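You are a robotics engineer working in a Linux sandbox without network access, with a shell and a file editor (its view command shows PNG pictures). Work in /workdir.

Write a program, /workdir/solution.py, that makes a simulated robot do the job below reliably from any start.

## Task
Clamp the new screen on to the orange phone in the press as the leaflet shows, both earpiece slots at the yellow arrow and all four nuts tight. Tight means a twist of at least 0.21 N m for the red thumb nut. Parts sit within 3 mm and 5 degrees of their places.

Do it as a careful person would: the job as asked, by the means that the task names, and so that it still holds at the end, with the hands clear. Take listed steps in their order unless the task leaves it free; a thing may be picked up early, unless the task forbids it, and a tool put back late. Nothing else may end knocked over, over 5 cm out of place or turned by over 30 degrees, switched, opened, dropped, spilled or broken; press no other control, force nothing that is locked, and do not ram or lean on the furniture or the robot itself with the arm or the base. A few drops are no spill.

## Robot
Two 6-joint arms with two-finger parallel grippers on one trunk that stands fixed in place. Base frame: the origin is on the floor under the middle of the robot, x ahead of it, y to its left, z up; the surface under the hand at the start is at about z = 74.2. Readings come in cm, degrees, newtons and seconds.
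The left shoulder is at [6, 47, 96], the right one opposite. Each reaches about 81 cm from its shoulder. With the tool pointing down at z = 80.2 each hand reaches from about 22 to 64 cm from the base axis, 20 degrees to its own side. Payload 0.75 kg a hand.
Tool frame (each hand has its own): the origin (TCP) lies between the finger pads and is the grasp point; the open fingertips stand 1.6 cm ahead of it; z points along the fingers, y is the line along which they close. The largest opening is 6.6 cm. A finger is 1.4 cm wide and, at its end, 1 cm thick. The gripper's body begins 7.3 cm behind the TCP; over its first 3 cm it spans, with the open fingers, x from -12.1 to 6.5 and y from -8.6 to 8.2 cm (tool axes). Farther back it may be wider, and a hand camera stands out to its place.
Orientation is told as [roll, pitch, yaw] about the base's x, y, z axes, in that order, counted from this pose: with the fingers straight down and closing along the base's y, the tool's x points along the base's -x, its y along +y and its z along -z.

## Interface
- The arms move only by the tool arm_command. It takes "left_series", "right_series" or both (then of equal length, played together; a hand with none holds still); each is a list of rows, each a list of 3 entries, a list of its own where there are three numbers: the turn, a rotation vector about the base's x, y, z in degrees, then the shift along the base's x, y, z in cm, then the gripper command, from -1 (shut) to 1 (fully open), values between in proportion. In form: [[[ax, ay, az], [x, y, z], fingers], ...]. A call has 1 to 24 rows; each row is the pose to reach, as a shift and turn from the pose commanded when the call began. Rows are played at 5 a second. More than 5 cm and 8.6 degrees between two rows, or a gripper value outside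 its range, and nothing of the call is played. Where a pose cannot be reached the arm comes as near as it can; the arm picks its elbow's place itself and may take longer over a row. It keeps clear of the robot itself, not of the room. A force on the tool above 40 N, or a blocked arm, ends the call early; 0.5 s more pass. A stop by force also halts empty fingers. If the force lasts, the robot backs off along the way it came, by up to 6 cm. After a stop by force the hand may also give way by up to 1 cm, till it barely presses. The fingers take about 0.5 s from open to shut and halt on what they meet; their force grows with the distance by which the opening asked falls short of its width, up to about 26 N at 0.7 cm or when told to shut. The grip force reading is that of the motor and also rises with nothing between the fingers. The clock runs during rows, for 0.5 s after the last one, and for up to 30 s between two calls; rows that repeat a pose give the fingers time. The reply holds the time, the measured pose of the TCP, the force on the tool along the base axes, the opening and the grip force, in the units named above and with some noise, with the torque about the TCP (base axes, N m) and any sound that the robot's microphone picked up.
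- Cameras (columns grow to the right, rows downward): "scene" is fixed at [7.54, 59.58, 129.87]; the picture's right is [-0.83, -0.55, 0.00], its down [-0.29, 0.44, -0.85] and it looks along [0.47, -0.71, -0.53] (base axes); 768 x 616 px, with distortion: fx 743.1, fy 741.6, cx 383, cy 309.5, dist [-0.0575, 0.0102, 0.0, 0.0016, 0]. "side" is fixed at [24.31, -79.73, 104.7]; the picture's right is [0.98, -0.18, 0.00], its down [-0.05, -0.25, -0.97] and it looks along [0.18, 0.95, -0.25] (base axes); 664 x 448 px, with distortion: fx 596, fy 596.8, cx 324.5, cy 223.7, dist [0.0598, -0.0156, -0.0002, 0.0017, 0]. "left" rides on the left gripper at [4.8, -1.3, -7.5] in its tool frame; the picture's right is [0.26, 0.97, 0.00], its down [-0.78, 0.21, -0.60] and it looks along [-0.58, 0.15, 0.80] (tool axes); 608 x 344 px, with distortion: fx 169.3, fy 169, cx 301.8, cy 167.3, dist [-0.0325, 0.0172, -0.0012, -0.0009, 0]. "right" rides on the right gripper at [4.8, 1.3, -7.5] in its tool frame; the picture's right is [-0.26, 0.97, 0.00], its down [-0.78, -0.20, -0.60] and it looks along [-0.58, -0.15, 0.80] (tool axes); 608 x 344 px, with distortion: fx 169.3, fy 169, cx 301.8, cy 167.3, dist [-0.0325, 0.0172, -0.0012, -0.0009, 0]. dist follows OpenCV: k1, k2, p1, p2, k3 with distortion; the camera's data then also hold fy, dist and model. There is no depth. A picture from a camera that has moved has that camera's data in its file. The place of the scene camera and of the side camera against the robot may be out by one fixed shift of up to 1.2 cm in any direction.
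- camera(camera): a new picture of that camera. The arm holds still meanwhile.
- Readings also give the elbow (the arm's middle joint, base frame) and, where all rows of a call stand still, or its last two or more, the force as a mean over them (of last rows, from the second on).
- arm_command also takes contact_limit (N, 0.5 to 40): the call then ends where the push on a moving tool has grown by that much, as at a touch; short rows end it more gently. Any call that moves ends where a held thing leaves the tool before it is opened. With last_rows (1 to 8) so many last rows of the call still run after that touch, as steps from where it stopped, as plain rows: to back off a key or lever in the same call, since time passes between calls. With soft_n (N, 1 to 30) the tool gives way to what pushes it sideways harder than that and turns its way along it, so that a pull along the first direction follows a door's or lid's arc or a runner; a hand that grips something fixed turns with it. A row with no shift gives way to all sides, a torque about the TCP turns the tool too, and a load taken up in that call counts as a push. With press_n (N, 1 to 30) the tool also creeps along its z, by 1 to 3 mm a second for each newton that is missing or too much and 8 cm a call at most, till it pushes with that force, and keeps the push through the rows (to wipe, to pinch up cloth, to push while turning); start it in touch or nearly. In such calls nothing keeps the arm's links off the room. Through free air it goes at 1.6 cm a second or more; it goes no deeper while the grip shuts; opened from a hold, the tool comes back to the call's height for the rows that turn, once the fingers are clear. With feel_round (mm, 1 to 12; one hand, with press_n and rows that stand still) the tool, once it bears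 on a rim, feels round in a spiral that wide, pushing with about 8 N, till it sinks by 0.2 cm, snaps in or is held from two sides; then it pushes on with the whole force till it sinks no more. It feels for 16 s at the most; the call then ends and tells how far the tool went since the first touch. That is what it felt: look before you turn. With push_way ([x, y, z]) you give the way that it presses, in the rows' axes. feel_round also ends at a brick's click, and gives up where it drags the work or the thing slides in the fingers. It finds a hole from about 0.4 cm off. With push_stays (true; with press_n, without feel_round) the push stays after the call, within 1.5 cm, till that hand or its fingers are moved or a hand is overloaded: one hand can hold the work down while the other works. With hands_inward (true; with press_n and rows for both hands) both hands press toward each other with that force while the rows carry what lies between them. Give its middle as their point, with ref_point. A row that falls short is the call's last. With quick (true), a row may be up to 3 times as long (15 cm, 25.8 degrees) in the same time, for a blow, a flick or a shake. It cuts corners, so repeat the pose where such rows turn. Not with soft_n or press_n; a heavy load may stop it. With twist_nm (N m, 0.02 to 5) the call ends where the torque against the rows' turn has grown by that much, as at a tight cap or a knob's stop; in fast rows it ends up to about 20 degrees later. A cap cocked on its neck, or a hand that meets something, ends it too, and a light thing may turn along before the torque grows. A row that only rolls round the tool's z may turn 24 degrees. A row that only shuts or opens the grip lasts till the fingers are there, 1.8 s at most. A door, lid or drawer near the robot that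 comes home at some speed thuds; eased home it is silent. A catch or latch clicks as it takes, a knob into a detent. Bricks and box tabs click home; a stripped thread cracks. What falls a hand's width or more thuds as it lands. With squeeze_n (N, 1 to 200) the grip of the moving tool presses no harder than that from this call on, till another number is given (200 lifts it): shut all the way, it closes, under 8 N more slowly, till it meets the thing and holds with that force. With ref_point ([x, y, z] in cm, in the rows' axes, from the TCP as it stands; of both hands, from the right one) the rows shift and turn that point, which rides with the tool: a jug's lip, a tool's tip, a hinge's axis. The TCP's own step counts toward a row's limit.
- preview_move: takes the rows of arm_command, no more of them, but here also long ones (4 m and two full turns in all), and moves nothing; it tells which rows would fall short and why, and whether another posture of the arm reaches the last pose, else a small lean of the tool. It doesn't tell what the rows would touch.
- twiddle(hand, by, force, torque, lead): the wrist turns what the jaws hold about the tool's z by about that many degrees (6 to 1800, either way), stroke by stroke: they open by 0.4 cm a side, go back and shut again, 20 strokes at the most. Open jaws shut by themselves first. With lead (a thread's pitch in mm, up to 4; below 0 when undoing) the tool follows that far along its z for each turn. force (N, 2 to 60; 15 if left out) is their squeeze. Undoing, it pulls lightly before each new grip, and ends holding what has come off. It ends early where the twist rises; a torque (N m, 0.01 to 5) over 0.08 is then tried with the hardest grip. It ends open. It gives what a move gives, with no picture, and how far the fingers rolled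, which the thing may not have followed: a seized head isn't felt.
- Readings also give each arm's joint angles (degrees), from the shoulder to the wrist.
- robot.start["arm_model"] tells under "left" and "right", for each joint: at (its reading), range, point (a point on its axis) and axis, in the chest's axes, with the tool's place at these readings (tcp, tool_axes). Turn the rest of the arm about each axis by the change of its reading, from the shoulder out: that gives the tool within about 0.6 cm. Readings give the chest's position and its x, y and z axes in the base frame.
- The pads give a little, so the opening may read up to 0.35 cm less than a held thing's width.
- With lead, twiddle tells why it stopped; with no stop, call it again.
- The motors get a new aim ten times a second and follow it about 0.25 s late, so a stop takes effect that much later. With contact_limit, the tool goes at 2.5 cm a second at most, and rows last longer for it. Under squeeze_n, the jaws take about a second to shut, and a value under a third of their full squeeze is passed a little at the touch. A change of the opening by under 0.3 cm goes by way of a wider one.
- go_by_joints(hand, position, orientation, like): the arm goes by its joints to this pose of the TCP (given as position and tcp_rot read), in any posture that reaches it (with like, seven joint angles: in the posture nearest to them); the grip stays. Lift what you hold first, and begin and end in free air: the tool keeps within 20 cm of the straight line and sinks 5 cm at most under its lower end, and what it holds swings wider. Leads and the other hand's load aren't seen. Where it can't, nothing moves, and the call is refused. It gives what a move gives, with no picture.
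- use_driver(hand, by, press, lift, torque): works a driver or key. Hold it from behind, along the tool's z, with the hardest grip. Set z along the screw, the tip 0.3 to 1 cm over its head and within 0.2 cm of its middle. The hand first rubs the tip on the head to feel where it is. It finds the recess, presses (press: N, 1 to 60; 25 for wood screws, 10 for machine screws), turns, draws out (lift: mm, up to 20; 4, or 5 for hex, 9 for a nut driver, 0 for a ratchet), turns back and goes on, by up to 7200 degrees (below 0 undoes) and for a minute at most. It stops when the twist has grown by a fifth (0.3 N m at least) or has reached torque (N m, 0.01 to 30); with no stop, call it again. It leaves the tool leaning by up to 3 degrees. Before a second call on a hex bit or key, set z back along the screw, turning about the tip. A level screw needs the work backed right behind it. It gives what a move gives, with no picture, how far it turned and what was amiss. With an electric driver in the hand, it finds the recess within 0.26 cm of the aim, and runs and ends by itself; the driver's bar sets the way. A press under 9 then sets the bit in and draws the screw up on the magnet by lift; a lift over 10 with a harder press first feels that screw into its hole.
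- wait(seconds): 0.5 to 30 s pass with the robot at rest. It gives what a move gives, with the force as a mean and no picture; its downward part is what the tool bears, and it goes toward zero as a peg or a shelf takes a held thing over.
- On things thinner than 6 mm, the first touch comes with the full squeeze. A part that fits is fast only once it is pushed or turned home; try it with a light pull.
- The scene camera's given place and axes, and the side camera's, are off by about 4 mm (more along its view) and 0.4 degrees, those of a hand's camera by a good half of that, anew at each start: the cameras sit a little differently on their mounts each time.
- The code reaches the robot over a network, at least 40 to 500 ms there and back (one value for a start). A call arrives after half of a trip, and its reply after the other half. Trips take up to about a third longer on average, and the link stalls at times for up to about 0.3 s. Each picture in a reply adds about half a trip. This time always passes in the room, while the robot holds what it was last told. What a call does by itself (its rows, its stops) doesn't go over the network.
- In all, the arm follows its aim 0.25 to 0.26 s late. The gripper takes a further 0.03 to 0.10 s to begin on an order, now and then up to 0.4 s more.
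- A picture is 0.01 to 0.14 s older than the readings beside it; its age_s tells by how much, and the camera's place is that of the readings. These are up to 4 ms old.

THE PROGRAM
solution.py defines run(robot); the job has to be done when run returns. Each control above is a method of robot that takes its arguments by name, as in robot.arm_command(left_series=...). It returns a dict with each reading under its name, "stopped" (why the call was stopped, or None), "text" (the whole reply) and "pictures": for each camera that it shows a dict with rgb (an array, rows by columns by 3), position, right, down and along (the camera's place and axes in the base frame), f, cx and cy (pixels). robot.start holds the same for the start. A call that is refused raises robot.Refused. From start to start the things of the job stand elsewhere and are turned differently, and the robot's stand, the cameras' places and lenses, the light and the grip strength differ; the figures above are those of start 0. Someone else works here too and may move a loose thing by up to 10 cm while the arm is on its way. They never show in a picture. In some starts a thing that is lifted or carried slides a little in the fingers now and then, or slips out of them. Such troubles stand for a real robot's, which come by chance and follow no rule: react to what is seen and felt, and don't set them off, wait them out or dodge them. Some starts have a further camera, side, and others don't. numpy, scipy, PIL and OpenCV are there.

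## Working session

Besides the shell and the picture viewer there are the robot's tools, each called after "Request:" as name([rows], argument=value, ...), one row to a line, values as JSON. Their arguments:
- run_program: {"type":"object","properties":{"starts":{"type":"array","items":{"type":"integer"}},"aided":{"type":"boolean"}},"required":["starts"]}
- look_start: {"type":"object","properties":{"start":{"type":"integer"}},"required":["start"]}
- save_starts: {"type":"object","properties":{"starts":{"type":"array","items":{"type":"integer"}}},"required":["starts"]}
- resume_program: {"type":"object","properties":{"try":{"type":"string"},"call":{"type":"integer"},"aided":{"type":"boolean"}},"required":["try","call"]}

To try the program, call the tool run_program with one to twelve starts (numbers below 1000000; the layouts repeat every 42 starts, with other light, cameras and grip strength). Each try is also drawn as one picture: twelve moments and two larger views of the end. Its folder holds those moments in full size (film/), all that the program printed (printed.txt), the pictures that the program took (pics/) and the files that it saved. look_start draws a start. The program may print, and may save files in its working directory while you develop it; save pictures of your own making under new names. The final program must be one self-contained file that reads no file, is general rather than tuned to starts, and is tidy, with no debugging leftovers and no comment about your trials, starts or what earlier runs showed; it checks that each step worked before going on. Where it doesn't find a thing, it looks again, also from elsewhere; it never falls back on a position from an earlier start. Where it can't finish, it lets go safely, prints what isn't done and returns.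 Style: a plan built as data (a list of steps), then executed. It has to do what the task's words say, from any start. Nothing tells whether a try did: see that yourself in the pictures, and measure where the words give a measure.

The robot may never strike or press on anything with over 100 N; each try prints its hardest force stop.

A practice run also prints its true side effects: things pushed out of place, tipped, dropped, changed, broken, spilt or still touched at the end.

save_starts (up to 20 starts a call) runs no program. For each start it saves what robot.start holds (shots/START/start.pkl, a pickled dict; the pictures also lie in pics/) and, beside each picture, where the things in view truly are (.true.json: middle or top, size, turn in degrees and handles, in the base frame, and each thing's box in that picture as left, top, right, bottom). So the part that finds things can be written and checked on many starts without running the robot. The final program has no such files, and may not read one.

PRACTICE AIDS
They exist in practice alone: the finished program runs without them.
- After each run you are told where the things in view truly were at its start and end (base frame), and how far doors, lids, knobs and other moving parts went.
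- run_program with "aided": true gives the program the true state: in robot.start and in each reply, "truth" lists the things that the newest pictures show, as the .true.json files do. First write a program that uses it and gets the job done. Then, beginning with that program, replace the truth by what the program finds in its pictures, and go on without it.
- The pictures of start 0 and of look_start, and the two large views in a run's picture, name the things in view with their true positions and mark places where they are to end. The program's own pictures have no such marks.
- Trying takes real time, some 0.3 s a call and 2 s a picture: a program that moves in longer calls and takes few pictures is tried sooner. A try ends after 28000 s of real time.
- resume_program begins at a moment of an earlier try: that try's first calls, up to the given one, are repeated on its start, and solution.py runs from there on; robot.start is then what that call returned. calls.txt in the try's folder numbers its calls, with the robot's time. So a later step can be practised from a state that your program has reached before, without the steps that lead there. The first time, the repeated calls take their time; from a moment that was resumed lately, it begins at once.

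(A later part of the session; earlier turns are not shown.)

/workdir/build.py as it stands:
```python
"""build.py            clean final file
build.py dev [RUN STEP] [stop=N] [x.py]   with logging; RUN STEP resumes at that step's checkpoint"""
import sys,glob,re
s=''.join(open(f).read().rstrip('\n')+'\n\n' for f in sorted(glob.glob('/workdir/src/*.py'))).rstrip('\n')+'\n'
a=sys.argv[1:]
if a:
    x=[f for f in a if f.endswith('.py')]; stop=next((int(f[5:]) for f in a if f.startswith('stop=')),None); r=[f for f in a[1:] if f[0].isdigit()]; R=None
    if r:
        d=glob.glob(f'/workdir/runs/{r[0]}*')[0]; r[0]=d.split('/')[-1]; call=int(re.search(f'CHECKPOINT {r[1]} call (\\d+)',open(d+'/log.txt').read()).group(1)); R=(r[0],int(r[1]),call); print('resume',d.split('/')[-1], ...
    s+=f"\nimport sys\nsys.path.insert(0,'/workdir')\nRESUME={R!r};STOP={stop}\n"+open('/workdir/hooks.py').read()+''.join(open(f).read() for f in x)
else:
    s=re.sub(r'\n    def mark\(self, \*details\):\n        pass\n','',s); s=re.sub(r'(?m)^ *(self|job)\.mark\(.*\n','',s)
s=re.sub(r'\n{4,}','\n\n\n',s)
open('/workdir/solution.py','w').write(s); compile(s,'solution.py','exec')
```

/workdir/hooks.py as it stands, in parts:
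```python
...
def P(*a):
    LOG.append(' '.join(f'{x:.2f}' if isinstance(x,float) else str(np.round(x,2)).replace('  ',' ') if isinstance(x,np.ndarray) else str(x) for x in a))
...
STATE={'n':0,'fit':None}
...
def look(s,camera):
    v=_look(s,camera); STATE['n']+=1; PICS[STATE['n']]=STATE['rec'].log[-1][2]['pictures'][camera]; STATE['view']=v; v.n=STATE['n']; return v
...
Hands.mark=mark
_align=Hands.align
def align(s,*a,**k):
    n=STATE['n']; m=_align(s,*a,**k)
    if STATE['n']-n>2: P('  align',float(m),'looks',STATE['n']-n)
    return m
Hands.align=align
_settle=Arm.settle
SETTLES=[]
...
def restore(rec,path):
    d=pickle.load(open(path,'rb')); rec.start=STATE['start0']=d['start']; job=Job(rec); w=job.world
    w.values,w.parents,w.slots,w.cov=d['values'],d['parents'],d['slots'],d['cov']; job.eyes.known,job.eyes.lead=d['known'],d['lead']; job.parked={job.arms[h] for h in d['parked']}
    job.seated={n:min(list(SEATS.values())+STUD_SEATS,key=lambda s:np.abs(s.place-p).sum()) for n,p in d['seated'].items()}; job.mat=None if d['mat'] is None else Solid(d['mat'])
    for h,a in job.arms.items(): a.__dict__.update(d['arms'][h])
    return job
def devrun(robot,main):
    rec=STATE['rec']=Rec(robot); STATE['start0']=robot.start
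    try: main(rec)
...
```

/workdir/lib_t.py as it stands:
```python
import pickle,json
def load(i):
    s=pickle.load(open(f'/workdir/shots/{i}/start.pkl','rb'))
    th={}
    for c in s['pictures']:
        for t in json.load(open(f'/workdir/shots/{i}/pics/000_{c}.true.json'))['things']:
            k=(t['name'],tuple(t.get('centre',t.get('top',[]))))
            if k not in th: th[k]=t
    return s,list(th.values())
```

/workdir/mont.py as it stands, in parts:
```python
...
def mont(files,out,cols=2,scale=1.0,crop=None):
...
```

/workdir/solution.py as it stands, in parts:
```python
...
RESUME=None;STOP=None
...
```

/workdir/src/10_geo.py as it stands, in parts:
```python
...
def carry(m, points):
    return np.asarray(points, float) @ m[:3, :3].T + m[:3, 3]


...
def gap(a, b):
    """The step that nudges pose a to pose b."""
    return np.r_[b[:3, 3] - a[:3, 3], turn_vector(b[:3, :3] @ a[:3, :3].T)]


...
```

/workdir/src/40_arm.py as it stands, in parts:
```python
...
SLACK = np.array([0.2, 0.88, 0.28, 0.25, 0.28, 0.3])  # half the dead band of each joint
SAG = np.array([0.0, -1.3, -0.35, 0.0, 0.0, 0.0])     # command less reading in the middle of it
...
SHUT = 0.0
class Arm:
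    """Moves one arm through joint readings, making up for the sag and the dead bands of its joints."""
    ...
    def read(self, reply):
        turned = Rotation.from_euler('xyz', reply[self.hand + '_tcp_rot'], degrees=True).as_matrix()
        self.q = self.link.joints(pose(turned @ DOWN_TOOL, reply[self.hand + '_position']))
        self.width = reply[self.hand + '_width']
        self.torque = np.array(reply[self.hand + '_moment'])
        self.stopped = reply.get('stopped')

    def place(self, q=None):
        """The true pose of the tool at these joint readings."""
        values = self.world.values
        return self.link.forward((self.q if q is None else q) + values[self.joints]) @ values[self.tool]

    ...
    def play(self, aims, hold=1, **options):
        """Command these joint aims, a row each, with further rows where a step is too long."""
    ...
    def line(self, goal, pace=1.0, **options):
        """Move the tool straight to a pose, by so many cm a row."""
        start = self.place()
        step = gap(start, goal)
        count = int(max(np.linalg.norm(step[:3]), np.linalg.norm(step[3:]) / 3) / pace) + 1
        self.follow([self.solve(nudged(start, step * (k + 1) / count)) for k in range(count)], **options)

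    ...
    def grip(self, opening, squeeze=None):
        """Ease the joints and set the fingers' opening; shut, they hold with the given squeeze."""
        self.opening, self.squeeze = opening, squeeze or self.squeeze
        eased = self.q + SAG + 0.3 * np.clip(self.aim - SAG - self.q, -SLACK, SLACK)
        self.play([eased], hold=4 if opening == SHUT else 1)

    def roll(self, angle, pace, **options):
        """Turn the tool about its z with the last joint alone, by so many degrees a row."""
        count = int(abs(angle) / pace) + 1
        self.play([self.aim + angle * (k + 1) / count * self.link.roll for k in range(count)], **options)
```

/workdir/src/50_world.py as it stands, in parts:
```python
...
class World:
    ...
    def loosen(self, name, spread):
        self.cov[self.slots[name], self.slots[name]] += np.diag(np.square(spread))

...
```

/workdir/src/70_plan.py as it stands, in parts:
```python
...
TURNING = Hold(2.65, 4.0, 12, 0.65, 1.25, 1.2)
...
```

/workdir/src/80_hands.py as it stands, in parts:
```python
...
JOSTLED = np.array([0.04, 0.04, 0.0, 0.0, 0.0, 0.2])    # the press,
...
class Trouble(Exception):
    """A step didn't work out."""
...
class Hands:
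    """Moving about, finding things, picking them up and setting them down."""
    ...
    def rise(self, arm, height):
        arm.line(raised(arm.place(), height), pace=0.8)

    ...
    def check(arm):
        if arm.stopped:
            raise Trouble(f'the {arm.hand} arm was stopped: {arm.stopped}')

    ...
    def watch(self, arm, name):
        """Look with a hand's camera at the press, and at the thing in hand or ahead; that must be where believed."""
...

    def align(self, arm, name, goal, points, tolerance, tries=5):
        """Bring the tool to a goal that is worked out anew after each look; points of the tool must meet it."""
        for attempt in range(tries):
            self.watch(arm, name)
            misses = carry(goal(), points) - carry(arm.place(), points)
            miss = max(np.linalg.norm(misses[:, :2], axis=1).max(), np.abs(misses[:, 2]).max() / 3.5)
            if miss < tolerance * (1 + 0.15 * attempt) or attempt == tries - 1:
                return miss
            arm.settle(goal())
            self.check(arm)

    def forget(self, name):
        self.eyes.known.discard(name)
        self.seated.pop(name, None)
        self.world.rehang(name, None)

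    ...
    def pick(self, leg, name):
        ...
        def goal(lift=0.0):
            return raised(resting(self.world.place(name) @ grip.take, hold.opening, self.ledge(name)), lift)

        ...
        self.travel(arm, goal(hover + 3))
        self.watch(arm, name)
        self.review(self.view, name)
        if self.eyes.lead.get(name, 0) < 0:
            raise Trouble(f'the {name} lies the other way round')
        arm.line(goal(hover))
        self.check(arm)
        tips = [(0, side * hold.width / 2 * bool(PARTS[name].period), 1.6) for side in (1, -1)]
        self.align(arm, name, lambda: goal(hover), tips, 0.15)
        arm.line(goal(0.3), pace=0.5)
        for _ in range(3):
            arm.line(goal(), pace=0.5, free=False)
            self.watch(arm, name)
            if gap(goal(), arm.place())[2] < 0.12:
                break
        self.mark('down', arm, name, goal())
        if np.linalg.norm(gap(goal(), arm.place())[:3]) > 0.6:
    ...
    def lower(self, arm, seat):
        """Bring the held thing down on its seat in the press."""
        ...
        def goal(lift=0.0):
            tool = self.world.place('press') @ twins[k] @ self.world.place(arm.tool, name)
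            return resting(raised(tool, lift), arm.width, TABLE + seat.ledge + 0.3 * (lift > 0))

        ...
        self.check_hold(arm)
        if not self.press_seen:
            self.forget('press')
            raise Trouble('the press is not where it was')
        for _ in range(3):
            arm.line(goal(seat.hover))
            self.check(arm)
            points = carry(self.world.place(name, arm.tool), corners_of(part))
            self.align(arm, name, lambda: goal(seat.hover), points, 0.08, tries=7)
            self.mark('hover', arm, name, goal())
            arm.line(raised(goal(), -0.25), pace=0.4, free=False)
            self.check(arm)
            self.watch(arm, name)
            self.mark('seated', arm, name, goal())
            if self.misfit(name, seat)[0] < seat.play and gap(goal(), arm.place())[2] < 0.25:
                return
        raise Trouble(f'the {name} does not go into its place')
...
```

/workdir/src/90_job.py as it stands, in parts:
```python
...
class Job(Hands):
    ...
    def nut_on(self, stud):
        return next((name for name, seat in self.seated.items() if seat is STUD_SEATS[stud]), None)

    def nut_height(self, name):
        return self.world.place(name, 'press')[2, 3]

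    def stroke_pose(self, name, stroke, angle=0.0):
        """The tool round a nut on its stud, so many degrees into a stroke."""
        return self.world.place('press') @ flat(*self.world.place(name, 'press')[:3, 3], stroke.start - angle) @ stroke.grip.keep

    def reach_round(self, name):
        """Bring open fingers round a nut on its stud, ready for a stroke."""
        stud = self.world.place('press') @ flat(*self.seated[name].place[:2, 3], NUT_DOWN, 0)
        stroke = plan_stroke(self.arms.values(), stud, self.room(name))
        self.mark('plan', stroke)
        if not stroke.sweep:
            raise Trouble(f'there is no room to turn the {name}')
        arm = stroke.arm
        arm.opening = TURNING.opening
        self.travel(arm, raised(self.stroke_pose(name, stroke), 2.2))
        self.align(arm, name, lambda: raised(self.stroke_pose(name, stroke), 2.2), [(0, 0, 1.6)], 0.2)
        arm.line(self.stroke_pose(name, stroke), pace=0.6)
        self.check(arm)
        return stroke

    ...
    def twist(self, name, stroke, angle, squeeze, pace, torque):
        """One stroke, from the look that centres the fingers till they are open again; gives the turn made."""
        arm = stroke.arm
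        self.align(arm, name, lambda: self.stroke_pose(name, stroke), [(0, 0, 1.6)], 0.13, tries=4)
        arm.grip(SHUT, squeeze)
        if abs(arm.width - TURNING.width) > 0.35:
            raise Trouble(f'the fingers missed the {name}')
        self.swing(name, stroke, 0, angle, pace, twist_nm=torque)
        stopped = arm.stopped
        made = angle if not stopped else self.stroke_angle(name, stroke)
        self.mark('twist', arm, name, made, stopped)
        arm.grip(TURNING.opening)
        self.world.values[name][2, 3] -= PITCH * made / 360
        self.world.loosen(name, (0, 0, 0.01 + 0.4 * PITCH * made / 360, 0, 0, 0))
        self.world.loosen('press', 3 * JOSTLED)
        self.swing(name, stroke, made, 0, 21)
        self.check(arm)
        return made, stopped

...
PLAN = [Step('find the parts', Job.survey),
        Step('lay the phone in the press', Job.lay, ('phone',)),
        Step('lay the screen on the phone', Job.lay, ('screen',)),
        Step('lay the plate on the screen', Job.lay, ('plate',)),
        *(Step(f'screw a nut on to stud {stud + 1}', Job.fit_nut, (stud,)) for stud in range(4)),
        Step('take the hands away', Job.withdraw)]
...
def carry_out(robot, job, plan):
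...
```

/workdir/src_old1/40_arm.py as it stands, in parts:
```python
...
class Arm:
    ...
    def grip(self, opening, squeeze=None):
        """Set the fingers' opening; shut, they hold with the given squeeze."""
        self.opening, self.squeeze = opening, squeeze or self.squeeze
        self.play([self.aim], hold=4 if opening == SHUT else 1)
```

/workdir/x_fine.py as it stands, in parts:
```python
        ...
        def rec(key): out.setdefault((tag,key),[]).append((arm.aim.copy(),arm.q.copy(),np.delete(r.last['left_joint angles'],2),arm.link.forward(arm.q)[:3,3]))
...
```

```bash
cd /workdir; python - <<'E'
def sub(f,a,b):
    s=open(f).read(); assert s.count(a)==1,(f,a,s.count(a)); open(f,'w').write(s.replace(a,b))
f='src/40_arm.py'
sub(f,'''        """Ease the joints and set the fingers' opening; shut, they hold with the given squeeze."""
        self.opening, self.squeeze = opening, squeeze or self.squeeze
        eased = self.q + SAG + 0.3 * np.clip(self.aim - SAG - self.q, -SLACK, SLACK)
        self.play([eased], hold=4 if opening == SHUT else 1)
''','''        """Set the fingers' opening; shut, they hold with the given squeeze."""
        self.opening, self.squeeze = opening, squeeze or self.squeeze
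        self.play([self.aim], hold=3 if opening == SHUT else 0)
''')
f='src/80_hands.py'
s=open(f).read()
a=s.index("    def align(self"); b=s.index("    def forget(self")
s=s[:a]+'''    def align(self, arm, name, goal, points, tolerance, move):
        """Move till some points of the tool meet a goal that is worked out anew after each look."""
        def miss():
            misses = carry(goal(), points) - carry(arm.place(), points)
            return max(np.linalg.norm(misses[:, :2], axis=1).max(), np.abs(misses[:, 2]).max() / 3.5)

        for _ in range(3):
            self.watch(arm, name)
            first = miss()
            for attempt in range(6):
                if miss() < tolerance * (1 + 0.15 * attempt):
                    break
                move(goal())
                self.check(arm)
            if first < 0.8:
                break
        if miss() > 0.5:
            raise Trouble(f'the {arm.hand} hand does not come to its place by the {name}')

'''+s[b:]
s=s.replace("tips, 0.15)","tips, 0.15, arm.settle)").replace("points, 0.08, tries=7)","points, 0.08, arm.settle)")
open(f,'w').write(s)
f='src/90_job.py'
sub(f,"[(0, 0, 1.6)], 0.2)","[(0, 0, 1.6)], 0.2, arm.line)")
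sub(f,"[(0, 0, 1.6)], 0.13, tries=4)","[(0, 0, 1.6)], 0.16, arm.line)")
s=open('hooks.py').read()
a=s.index("_align=Hands.align"); b=s.index("_settle=Arm.settle")
s=s[:a]+'''_align=Hands.align
def align(s,arm,name,goal,*a,**k):
    n=STATE['n']; c=len(STATE['rec'].log); _align(s,arm,name,goal,*a,**k); n=STATE['n']-n; c=len(STATE['rec'].log)-c-n
    if n>1 or c>2: P('  align',gap(goal(),arm.place())[:3],'looks',n,'moves',c)
Hands.align=align
'''+s[b:]
open('hooks.py','w').write(s)
E
cat > x_tight.py <<'E'
def tr(r,job,arm):
    o=r.camera(camera=arm.hand); T=o['truth']; p=arm.place()[:2,3]
    n=min((t for t in T if t['name']=='red thumb nut'),key=lambda t:np.linalg.norm(np.array(t['centre'][:2])-p),default=None)
    g=lambda nm:[(t['centre'],t['yaw'],t.get('tilt')) for t in T if t['name']==nm]
    return f"nut {n and (n['centre'][2],n['yaw'],n.get('foot_top_z'))} press {g('screen press')} plate {g('clear press plate')}"
def main(r):
    job=restore(r,f'/workdir/runs/{RESUME[0]}/ck_{RESUME[1]}.pkl'); STATE['base']=RESUME[2]
    for rnd,(lim,studs) in enumerate(((0.15,(3,2,0,1)),(0.4,(3,2,0,1)),(0.4,(3,2)))):
      for stud in studs:
        name=job.nut_on(stud); stroke=job.reach_round(name); arm=stroke.arm; done=False
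        for k in range(3):
            job.align(arm,name,lambda: job.stroke_pose(name,stroke),[(0,0,1.6)],0.16,arm.line)
            arm.grip(SHUT,30); q0=arm.q[5]; a0=arm.aim[5]; P('stud',stud,'z',job.nut_height(name),'w',arm.width,'Mz',arm.torque[2],'grip',r.last[arm.hand+'_grasp_force'],tr(r,job,arm)); line=[]
            step=15 if rnd==0 else 8
            for j in range(int(330/step)):
                arm.roll(step,step/2,hold=1); line.append(f'{abs(arm.q[5]-q0):.0f}:{arm.torque[2]:.2f}')
                if r.last.get('sound') or 'sound' in r.last['text'].lower(): P(r.last['text'][-300:])
                if arm.torque[2]>lim+0.05 or arm.stopped: done=True; break
            P('  ',' '.join(line),arm.stopped); P('  lag',abs(arm.aim[5]-a0)-abs(arm.q[5]-q0),tr(r,job,arm))
            arm.grip(TURNING.opening); P('  open Mz',arm.torque[2],tr(r,job,arm)); job.world.loosen(name,(0,0,.05,0,0,0)); job.world.loosen('press',10*JOSTLED)
            if done: break
            arm.roll(-abs(arm.aim[5]-a0),21)
        job.watch(arm,name); job.rise(arm,3)
E
python build.py dev 019_start2 8 x_tight.py
```

```text
resume 019_start2 518
```

Request:
resume_program(try="019_start2", call=518, aided=true)

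```text
start 2: the program ran to its end; ended at 939 s after 4 calls; force stops 0; side effects: none; picture: runs/021_start2/film.png
truly, at the start (base frame, cm): screen press middle [38.7, -0.6, 76.5], turned -90.0 degrees; orange phone middle [39.9, 15.2, 74.6], turned 175.0 degrees; new phone screen middle [57.5, 17.3, 75.6], turned 67.0 degrees; clear press plate middle [55.5, -7.5, 76.0], turned -104.0 degrees; red thumb nut middle [34.5, -13.2, 75.0], turned -44.0 degrees; red thumb nut middle [41.0, -25.7, 75.0], turned 171.0 degrees; red thumb nut middle [44.5, -15.0, 75.0], turned 139.0 degrees; red thumb nut middle [50.6, -24.3, 75.0], turned 116.0 degrees; screen rest middle [57.5, 17.3, 74.8], turned -113.0 degrees; new port board middle [39.0, 42.0, 75.6], turned 0.0 degrees; board rest middle [39.0, 42.0, 74.8], turned -90.0 degrees
truly, at the end (base frame, cm): screen press middle [37.8, -0.5, 76.5], turned -90.0 degrees; orange phone middle [37.8, -0.4, 76.4], turned -90.0 degrees; new phone screen middle [37.8, -0.4, 76.8], turned -90.0 degrees; clear press plate middle [37.8, -0.4, 78.9], turned -90.0 degrees; red thumb nut middle [42.2, 4.5, 79.2], turned -13.0 degrees; red thumb nut middle [33.4, 4.6, 79.0], turned 41.0 degrees; red thumb nut middle [42.1, -5.5, 79.1], turned 2.0 degrees; red thumb nut middle [38.7, -5.2, 79.3], turned 118.0 degrees; new port board middle [39.0, 42.0, 75.6], turned 0.0 degrees; board rest middle [39.0, 42.0, 74.8], turned -90.0 degrees; screen rest middle [57.5, 17.3, 74.8], turned -113.0 degrees; yellow scrap tray middle [55.5, 42.0, 75.1], turned -90.0 degrees; press leaflet middle [74.7, -2.9, 87.3], turned -91.0 degrees; burnt port board middle [58.0, 55.0, 74.4], turned -10.0 degrees
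                              ~~~~~~^^^^^^^^^^^^^^^^^^^^^^^^
  File "solution.py", line 1248, in align
    self.watch(arm, name)
    ~~~~~~~~~~^^^^^^^^^^^
  File "solution.py", line 1223, in watch
    raise Trouble(f'the {name} is not where it was')
<run_path>.Trouble: the nut 1 is not where it was
```

```bash
cd /workdir; W=420 ./lg 021_start2
```

```text
#0 t=933 stroke right lean 0 sweep 335.00
   v1 right press FAIL 0.38 43/391 0.00
   v1 right nut 4 FAIL 0.09 4/50 0.00
   v1 right nut 1 FAIL 0.00 0/50 0.00
Traceback (most recent call last):
<run_path>.Trouble: the nut 1 is not where it was
```

```bash
cd /workdir; python - <<'E'
def sub(f,a,b):
    s=open(f).read(); assert s.count(a)==1,(f,a,s.count(a)); open(f,'w').write(s.replace(a,b))
sub('hooks.py',"""    for h,a in job.arms.items(): a.__dict__.update(d['arms'][h])
""","""    for h,a in job.arms.items():
        a.__dict__.update(d['arms'][h]); q=a.q.copy(); a.read(rec.r.start); a.aim=a.aim+(a.q-q)*(np.abs(a.q-q).max()>1.5); a.stopped=None
    if 'press' in w.slots: w.loosen('press',(.3,.3,0,0,0,2))
""")
sub('x_tight.py',"    for rnd,","    job.forget('nut 1'); job.rise(job.arms['right'],5); carry_out(r,job,PLAN[7:8])\n    for rnd,")
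E
python build.py dev 019_start2 8 x_tight.py
```

```text
resume 019_start2 518
```

Request:
resume_program(try="019_start2", call=518, aided=true)

```text
start 2: the program ran to its end; ended at 1455 s after 189 calls; force stops 2, the hardest at 52 N; side effects: none; picture: runs/022_start2/film.png
truly, at the start (base frame, cm): screen press middle [38.7, -0.6, 76.5], turned -90.0 degrees; orange phone middle [39.9, 15.2, 74.6], turned 175.0 degrees; new phone screen middle [57.5, 17.3, 75.6], turned 67.0 degrees; clear press plate middle [55.5, -7.5, 76.0], turned -104.0 degrees; red thumb nut middle [34.5, -13.2, 75.0], turned -44.0 degrees; red thumb nut middle [41.0, -25.7, 75.0], turned 171.0 degrees; red thumb nut middle [44.5, -15.0, 75.0], turned 139.0 degrees; red thumb nut middle [50.6, -24.3, 75.0], turned 116.0 degrees; screen rest middle [57.5, 17.3, 74.8], turned -113.0 degrees; new port board middle [39.0, 42.0, 75.6], turned 0.0 degrees; board rest middle [39.0, 42.0, 74.8], turned -90.0 degrees
truly, at the end (base frame, cm): screen press middle [37.8, -0.5, 76.5], turned -90.0 degrees; orange phone middle [37.8, -0.4, 76.4], turned -90.0 degrees; new phone screen middle [37.8, -0.4, 76.8], turned -90.0 degrees; clear press plate middle [37.8, -0.4, 78.9], turned -90.0 degrees; red thumb nut middle [42.2, 4.5, 79.2], turned -13.0 degrees; red thumb nut middle [33.4, 4.6, 79.0], turned 41.0 degrees; red thumb nut middle [42.1, -5.5, 79.1], turned 2.0 degrees; red thumb nut middle [38.7, -5.2, 79.3], turned 118.0 degrees; yellow cloth middle [33.2, -54.7, 75.8]; yellow scrap tray middle [55.5, 42.0, 75.1], turned -90.0 degrees; blue tray middle [55.5, -55.5, 75.5], turned -90.0 degrees; screen rest middle [57.5, 17.3, 74.8], turned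 -113.0 degrees
the nut 1 is nowhere to be seen
the nut 1 is nowhere to be seen
the nut 1 is nowhere to be seen
the nut 1 is nowhere to be seen
the right arm was stopped: stopped in row 17 (right hand): t
the right arm was stopped: stopped in row 5 (right hand): th
Not done: screw a nut on to stud 4
 arm=stroke.arm; done=False
                                  ~~~~~~~~~~~~~~~^^^^^^
  File "solution.py", line 1528, in reach_round
    stud = self.world.place('press') @ flat(*self.seated[name].place[:2, 3], NUT_DOWN, 0)
                                             ~~~~~~~~~~~^^^^^^
KeyError: None
```

```bash
cd /workdir; W=420 ./lg 022_start2
```

```text
CHECKPOINT 0 call 519 STEP screw a nut on to stud 4 t=935
   v3 scene press FAIL 0.07 18/387 0.00
   v3 scene plate FAIL 0.26 20/78 0.00
   v3 scene nut 2 FAIL 0.00 0/50 0.00
   v3 scene nut 3 FAIL 0.00 0/50 0.00
   v4 side nut 3 FAIL 0.22 10/50 0.00
#41 t=1052 TROUBLE screw a nut on to stud 4 : the nut 1 is nowhere to be seen
   v21 scene press FAIL 0.05 14/387 0.00
   v21 scene plate FAIL 0.44 34/78 0.00
   v21 scene nut 2 FAIL 0.00 0/50 0.00
   v21 scene nut 3 FAIL 0.00 0/50 0.00
   v22 side nut 3 FAIL 0.62 31/50 0.00
   v29 left nut 4 FAIL 0.64 32/50 0.00
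#83 t=1168 TROUBLE screw a nut on to stud 4 : the nut 1 is nowhere to be seen
   v39 scene press FAIL 0.04 10/387 0.00
   v39 scene plate FAIL 0.44 34/78 0.00
   v39 scene nut 2 FAIL 0.00 0/50 0.00
   v39 scene nut 4 FAIL 0.66 34/50 0.00
   v39 scene nut 3 FAIL 0.00 0/50 0.00
#125 t=1285 TROUBLE screw a nut on to stud 4 : the nut 1 is nowhere to be seen
   v57 scene press FAIL 0.05 12/387 0.00
   v57 scene plate FAIL 0.24 19/78 0.00
   v57 scene nut 2 FAIL 0.00 0/50 0.00
   v57 scene nut 3 FAIL 0.00 0/50 0.00
   v58 side nut 3 FAIL 0.60 30/50 0.00
#167 t=1403 TROUBLE screw a nut on to stud 4 : the nut 1 is nowhere to be seen
   v75 scene press FAIL 0.04 10/387 0.00
   v75 scene plate FAIL 0.23 18/78 0.00
   v75 scene nut 2 FAIL 0.00 0/50 0.00
   v75 scene nut 3 FAIL 0.00 0/50 0.00
   v76 side nut 3 FAIL 0.65 33/50 0.00
#181 t=1434 route nut 1 [ 70.29 -12.76 74.2 ] yaw -1 cost 5.40  right lean -50 skew [0. 0. 0.] w 2.65
#183 t=1444 TROUBLE screw a nut on to stud 4 : the right arm was stopped: stopped in row 17 (right hand): the force on the tool passed its limit at 52 N (the readings are from after the stop); the commanded pose is now the measured one
#185 t=1446 route nut 1 [ 70.29 -12.76 74.2 ] yaw 29 cost 5.40  right lean -50 skew [0. 0. 0.] w 2.65
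#186 t=1448 TROUBLE screw a nut on to stud 4 : the right arm was stopped: stopped in row 5 (right hand): the force on the tool passed its limit at 47 N (the readings are from after the stop); the commanded pose is now the measured one
Traceback (most recent call last):
KeyError: None
```

```bash
cd /workdir; ls runs/022_start2/pics | head -40; cat mont.py; python - <<'E'
import pickle
L=pickle.load(open('runs/022_start2/log.pkl','rb'))
for n,k,o in L[1:12]:
    if n=='camera': print(k,[t for t in o['truth'] if 'nut' in t['name'] and t['centre'][0]>38 and t['centre'][0]<39][:1])
E
```

```text
578_right.json
578_right.png
580_right.json
580_right.png
583_scene.json
583_scene.png
584_side.json
584_side.png
586_left.json
586_left.png
588_left.json
588_left.png
590_left.json
590_left.png
592_left.json
592_left.png
594_left.json
594_left.png
596_left.json
596_left.png
599_left.json
599_left.png
604_right.json
604_right.png
606_right.json
606_right.png
608_right.json
608_right.png
610_right.json
610_right.png
612_right.json
612_right.png
614_right.json
614_right.png
617_right.json
617_right.png
621_right.json
621_right.png
624_right.json
624_right.png
import cv2,numpy as np,sys
def mont(files,out,cols=2,scale=1.0,crop=None):
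    ims=[]
    for f in files:
        a=cv2.imread(f) if isinstance(f,str) else f
        if crop: a=a[crop[1]:crop[3],crop[0]:crop[2]]
        a=cv2.resize(a,None,fx=scale,fy=scale,interpolation=cv2.INTER_CUBIC if scale>1 else cv2.INTER_AREA)
        if isinstance(f,str): cv2.putText(a,f.split('/')[-1][:-4],(4,16),0,0.5,(0,0,255),1)
        ims.append(a)
    H=max(a.shape[0] for a in ims);W=max(a.shape[1] for a in ims)
    ims=[cv2.copyMakeBorder(a,0,H-a.shape[0],0,W-a.shape[1],0) for a in ims]
    while len(ims)%cols: ims.append(ims[0]*0)
    cv2.imwrite(out,np.vstack([np.hstack(ims[i:i+cols]) for i in range(0,len(ims),cols)]))
{'camera': 'right'} [{'name': 'red thumb nut', 'centre': [38.7, -5.2, 79.3], 'size': [2.8, 2.8, 1.7], 'yaw': 118.0, 'tilt': 90, 'foot_top_z': [77.5, 81.2]}]
{'camera': 'right'} [{'name': 'red thumb nut', 'centre': [38.7, -5.2, 79.3], 'size': [2.8, 2.8, 1.7], 'yaw': 118.0, 'tilt': 90, 'foot_top_z': [77.5, 81.2]}]
{'camera': 'scene'} [{'name': 'red thumb nut', 'centre': [38.7, -5.2, 79.3], 'size': [2.8, 2.8, 1.7], 'yaw': 118.0, 'tilt': 90, 'foot_top_z': [77.5, 81.2]}]
{'camera': 'side'} [{'name': 'red thumb nut', 'centre': [38.7, -5.2, 79.3], 'size': [2.8, 2.8, 1.7], 'yaw': 118.0, 'tilt': 90, 'foot_top_z': [77.5, 81.2]}]
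{'camera': 'left'} [{'name': 'red thumb nut', 'centre': [38.7, -5.2, 79.3], 'size': [2.8, 2.8, 1.7], 'yaw': 118.0, 'tilt': 90, 'foot_top_z': [77.5, 81.2]}]
```

```bash
cd /workdir; python -c "
from mont import *
d='runs/022_start2/pics/'
mont([d+'578_right.png',d+'580_right.png',d+'583_scene.png',d+'590_left.png',d+'608_right.png',d+'617_right.png'],'v.png',2,1.0,None)"
```

```text
(no output)
```

View /workdir/v.png

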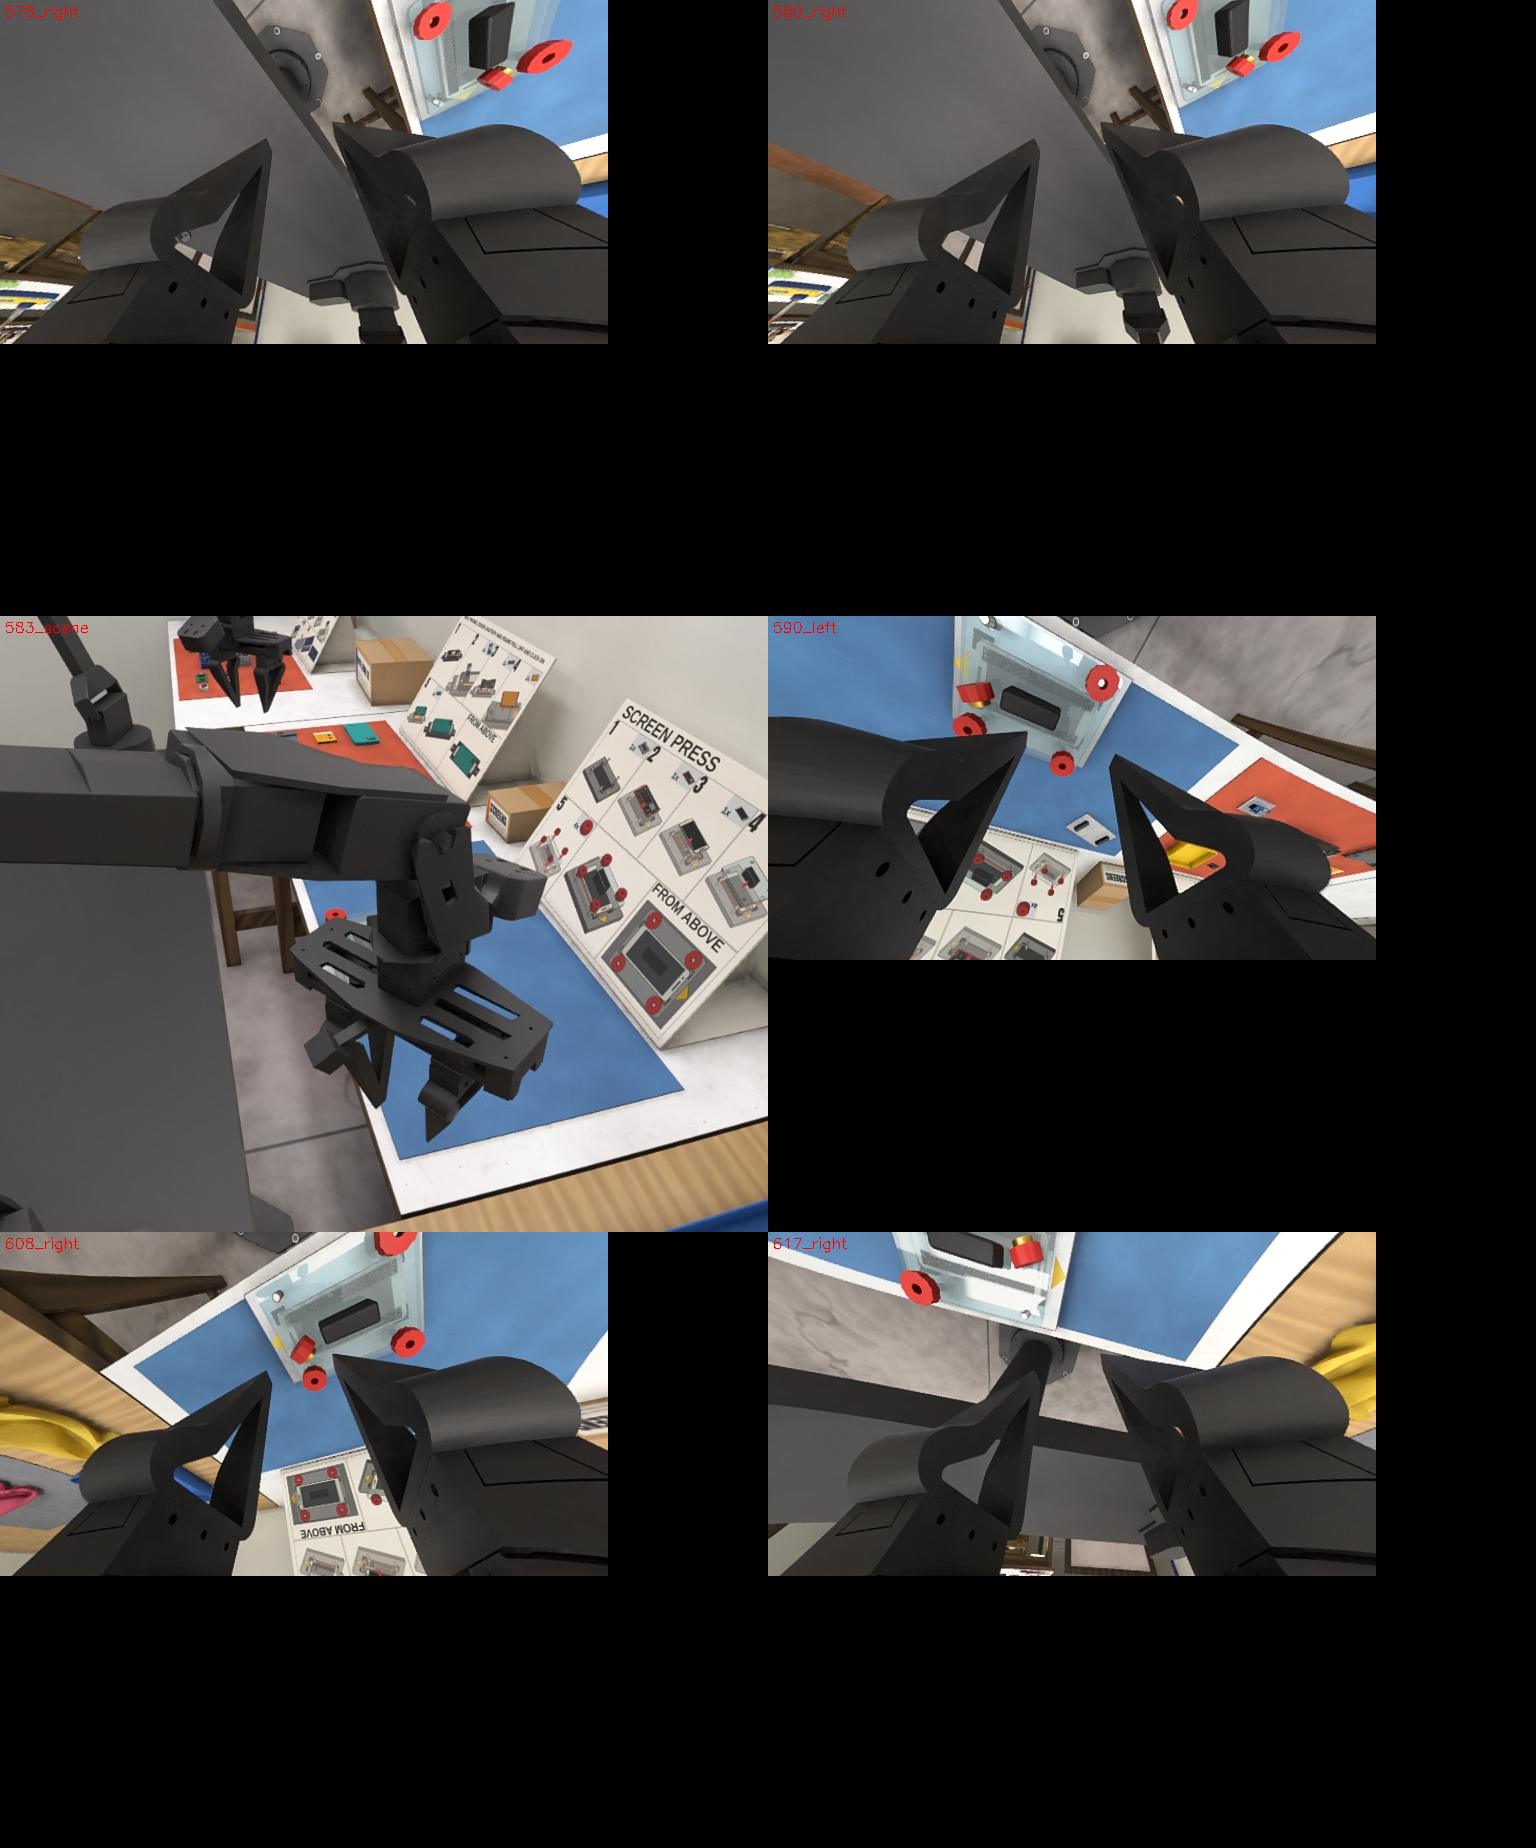

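```bash
cd /workdir; python - <<'E'
s=open('x_tight.py').read()
s=s.replace("job.forget('nut 1'); job.rise(job.arms['right'],5); carry_out(r,job,PLAN[7:8])","job.forget('nut 1'); job.rise(job.arms['right'],5)")
s=s.replace("((0.15,(3,2,0,1)),(0.4,(3,2,0,1)),(0.4,(3,2)))","((0.15,(1,)),(0.4,(1,2)),(0.9,(1,)))")
open('x_tight.py','w').write(s)
from lib_t import load
import numpy as np
A=[]
for i in range(42):
    s,T=load(i); l=[t for t in T if t['name']=='press leaflet']
    m=max(t['centre'][0] for t in T if t['name'] in('red thumb nut','clear press plate','orange phone','new phone screen'))
    ys=[t['centre'][1] for t in T if t['name'] in('red thumb nut','clear press plate','orange phone','new phone screen')]
    A.append((l[0]['centre'][0] if l else np.nan,l[0]['centre'][1] if l else np.nan,l[0]['yaw'] if l else np.nan,m,min(ys),max(ys)))
print(np.nanmin(A,0),np.nanmax(A,0),l)
E
python build.py dev 019_start2 8 x_tight.py
```

```text
[ 74.5  -6.9 -90.   55.7 -35.1  15.1] [ 79.9   9.1 -89.   66.5  -8.5  41.7] []
resume 019_start2 518
```

Request:
resume_program(try="019_start2", call=518, aided=true)

```text
start 2: the program ran to its end; ended at 1273 s after 229 calls; force stops 0; side effects: none; picture: runs/023_start2/film.png
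truly, at the start (base frame, cm): screen press middle [38.7, -0.6, 76.5], turned -90.0 degrees; orange phone middle [39.9, 15.2, 74.6], turned 175.0 degrees; new phone screen middle [57.5, 17.3, 75.6], turned 67.0 degrees; clear press plate middle [55.5, -7.5, 76.0], turned -104.0 degrees; red thumb nut middle [34.5, -13.2, 75.0], turned -44.0 degrees; red thumb nut middle [41.0, -25.7, 75.0], turned 171.0 degrees; red thumb nut middle [44.5, -15.0, 75.0], turned 139.0 degrees; red thumb nut middle [50.6, -24.3, 75.0], turned 116.0 degrees; screen rest middle [57.5, 17.3, 74.8], turned -113.0 degrees; new port board middle [39.0, 42.0, 75.6], turned 0.0 degrees; board rest middle [39.0, 42.0, 74.8], turned -90.0 degrees
truly, at the end (base frame, cm): screen press middle [37.2, 0.1, 76.5], turned -87.0 degrees; orange phone middle [37.2, 0.1, 76.4], turned -87.0 degrees; new phone screen middle [37.2, 0.1, 76.8], turned -87.0 degrees; clear press plate middle [37.2, 0.1, 78.9], turned -87.0 degrees; red thumb nut middle [41.3, 5.3, 79.0], turned 31.0 degrees; red thumb nut middle [32.5, 4.8, 78.9], turned -117.0 degrees; red thumb nut middle [41.8, -4.7, 79.1], turned 6.0 degrees; red thumb nut middle [38.3, -4.7, 79.4], turned 121.0 degrees; yellow cloth middle [33.2, -54.7, 75.8]; screen rest middle [57.5, 17.3, 74.8], turned -113.0 degrees; blue tray middle [55.5, -55.5, 75.5], turned -90.0 degrees; press leaflet middle [74.7, -2.9, 87.3], turned -91.0 degrees
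```

```bash
cd /workdir; W=420 ./lg 023_start2
```

```text
#1 t=935 stroke left lean 0 sweep 335.00
   v2 left nut 3 FAIL 0.62 24/50 0.00
stud 1 z 4.01 w 2.48 Mz -0.02 grip 33.70 nut (79.0, 42.0, [78.2, 79.9]) press [([37.8, -0.4, 76.5], -90.0, 0)] plate [([37.8, -0.3, 78.9], -90.0, 0)]
   15:0.04 30:0.02 45:0.00 60:0.11 75:0.12 90:0.09 105:0.03 119:0.09 135:0.10 149:0.07 165:0.00 180:0.06 195:0.10 210:0.07 225:0.09 240:0.02 255:0.05 270:0.10 285:0.00 300:0.01 315:0.09 330:0.00 None
  lag 0.10 nut (78.9, 72.0, [78.1, 79.8]) press [([37.7, -0.3, 76.5], -90.0, 0)] plate [([37.7, -0.2, 78.9], -90.0, 0)]
  open Mz 0.01 nut (78.9, 72.0, [78.1, 79.8]) press [([37.7, -0.3, 76.5], -90.0, 0)] plate [([37.7, -0.2, 78.9], -90.0, 0)]
   v3 left nut 3 FAIL 0.63 17/50 0.00
stud 1 z 3.95 w 2.64 Mz -0.08 grip 33.20 nut (78.9, 76.0, [78.1, 79.8]) press [([37.7, -0.3, 76.5], -90.0, 0)] plate [([37.7, -0.2, 78.9], -90.0, 0)]
   15:-0.02 30:0.00 45:0.01 60:0.12 75:0.05 90:0.00 105:0.04 120:0.09 135:0.11 150:0.05 165:0.08 178:0.24 None
  lag 1.65 nut (78.9, -92.0, [78.0, 79.7]) press [([37.7, -0.3, 76.5], -90.0, 0)] plate [([37.7, -0.3, 78.9], -90.0, 2)]
  open Mz -0.04 nut (78.9, -92.0, [78.0, 79.7]) press [([37.7, -0.3, 76.5], -90.0, 0)] plate [([37.7, -0.3, 78.9], -90.0, 2)]
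#61 t=1033 stroke left lean 0 sweep 335.00
   v6 left nut 3 FAIL 0.66 21/50 0.00
stud 1 z 3.84 w 2.50 Mz -0.05 grip 33.20 nut (78.9, -92.0, [78.0, 79.7]) press [([37.6, -0.3, 76.5], -90.0, 0)] plate [([37.6, -0.3, 78.9], -90.0, 2)]
   6:0.23 14:0.27 21:0.42 29:0.50 None
  lag 3.34 nut (78.9, -120.0, [78.0, 79.7]) press [([37.6, -0.3, 76.5], -90.0, 0)] plate [([37.6, -0.3, 78.9], -90.0, 2)]
  open Mz -0.01 nut (78.9, -121.0, [78.0, 79.7]) press [([37.6, -0.3, 76.5], -90.0, 0)] plate [([37.6, -0.3, 78.9], -90.0, 2)]
#80 t=1062 stroke left lean 0 sweep 335.00
  align [-0.06 0.06 0.09] looks 1 moves 3
stud 2 z 4.05 w 2.66 Mz 0.00 grip 32.80 nut (79.2, -13.0, [78.3, 80.0]) press [([37.6, -0.3, 76.5], -90.0, 0)] plate [([37.6, -0.3, 78.9], -90.0, 2)]
   8:0.03 16:0.08 24:0.02 32:0.06 40:0.01 48:0.03 56:0.06 64:0.07 71:0.09 80:0.07 87:0.08 96:0.05 103:0.09 112:0.12 119:0.14 127:0.12 135:0.14 143:0.12 151:0.19 159:0.15 167:0.11 175:0.19 183:0.16 191:0.20 199:0.21 207:0.13 216:-0.07 223:0.25 230:0.24 238:0.21 246:0.23 254:0.27 262:0.19 270:0.18 278:0.22 286:0.27 294:0.23 302:0.28 311:0.11 319:0.11 327:0.13 None
  lag 1.22 nut (79.1, 40.0, [78.2, 79.9]) press [([37.4, -0.2, 76.5], -88.0, 0)] plate [([37.4, -0.2, 78.9], -88.0, 1)]
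  open Mz 0.01 nut (79.1, 40.0, [78.2, 79.9]) press [([37.4, -0.2, 76.5], -88.0, 0)] plate [([37.4, -0.2, 78.9], -88.0, 1)]
stud 2 z 4.00 w 2.67 Mz -0.02 grip 32.90 nut (79.1, 40.0, [78.2, 79.9]) press [([37.4, -0.2, 76.5], -88.0, 0)] plate [([37.4, -0.1, 78.9], -88.0, 1)]
   7:0.14 16:-0.10 23:0.21 31:0.22 39:0.24 47:0.24 55:0.22 63:0.16 71:0.16 79:0.22 87:0.12 95:0.18 103:0.18 111:0.26 119:0.18 127:0.18 135:0.17 143:0.20 151:0.27 159:0.21 167:0.28 175:0.25 183:0.26 191:0.25 199:0.21 207:0.24 214:0.22 222:0.25 230:0.20 238:0.24 246:0.27 254:0.17 262:0.26 270:0.17 278:0.25 286:0.22 294:0.25 302:0.29 310:0.20 318:0.23 326:0.26 None
  lag 2.16 nut (79.0, 89.0, [78.1, 79.8]) press [([37.2, 0.0, 76.5], -87.0, 0)] plate [([37.2, 0.0, 78.9], -87.0, 1)]
  open Mz 0.03 nut (79.0, 89.0, [78.1, 79.8]) press [([37.2, 0.0, 76.5], -87.0, 0)] plate [([37.2, 0.0, 78.9], -87.0, 1)]
stud 2 z 3.93 w 2.63 Mz -0.03 grip 32.60 nut (79.0, 89.0, [78.1, 79.8]) press [([37.2, 0.0, 76.5], -87.0, 0)] plate [([37.2, 0.0, 78.9], -87.0, 1)]
   8:-0.01 15:0.32 23:0.34 31:0.28 38:0.41 46:0.37 54:0.41 62:0.42 70:0.48 None
  lag 2.05 nut (79.0, 32.0, [78.1, 79.8]) press [([37.1, 0.0, 76.6], -86.0, 0)] plate [([37.1, 0.0, 78.9], -86.0, 1)]
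  open Mz 0.02 nut (79.0, 32.0, [78.1, 79.8]) press [([37.1, 0.0, 76.5], -86.0, 0)] plate [([37.1, 0.0, 78.9], -86.0, 1)]
#205 t=1241 stroke left lean 0 sweep 335.00
stud 1 z 3.81 w 2.69 Mz 0.05 grip 33.20 nut (78.9, -116.0, [78.0, 79.7]) press [([37.1, 0.0, 76.5], -86.0, 0)] plate [([37.1, 0.0, 78.9], -86.0, 1)]
   7:0.19 16:-0.01 22:0.28 28:0.75 37:0.50 48:0.04 55:0.19 62:0.31 72:-0.03 stopped in row 4 (left hand): the held thing left the tool; the commanded pose is now the measured one
  lag 0.19 nut (78.9, -117.0, [78.0, 79.7]) press [([37.2, 0.1, 76.5], -87.0, 0)] plate [([37.2, 0.1, 78.9], -87.0, 1)]
  open Mz 0.00 nut (78.9, -117.0, [78.0, 79.7]) press [([37.2, 0.1, 76.5], -87.0, 0)] plate [([37.2, 0.1, 78.9], -87.0, 1)]
```

```bash
cd /workdir; python -c "
from mont import *
import cv2,numpy as np
d='runs/022_start2/pics/'
def c(f,x,y): a=cv2.imread(d+f); a=cv2.copyMakeBorder(a,50,50,50,50,0); return a[y+5:y+95,x+5:x+95]
mont([c('578_right.png',497,76),c('590_left.png',207,76),c('608_right.png',303,118),c('617_right.png',257,22)],'v.png',4,4)
for f,x,y in (('617_right.png',254,8),('617_right.png',257,25),('590_left.png',207,90),('590_left.png',207,76),('608_right.png',309,124)): print(cv2.imread(d+f)[y,x,::-1])
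"
```

```text
[241 212 108]
[238  88  81]
[168 136  63]
[183  63  59]
[238 167  82]
```

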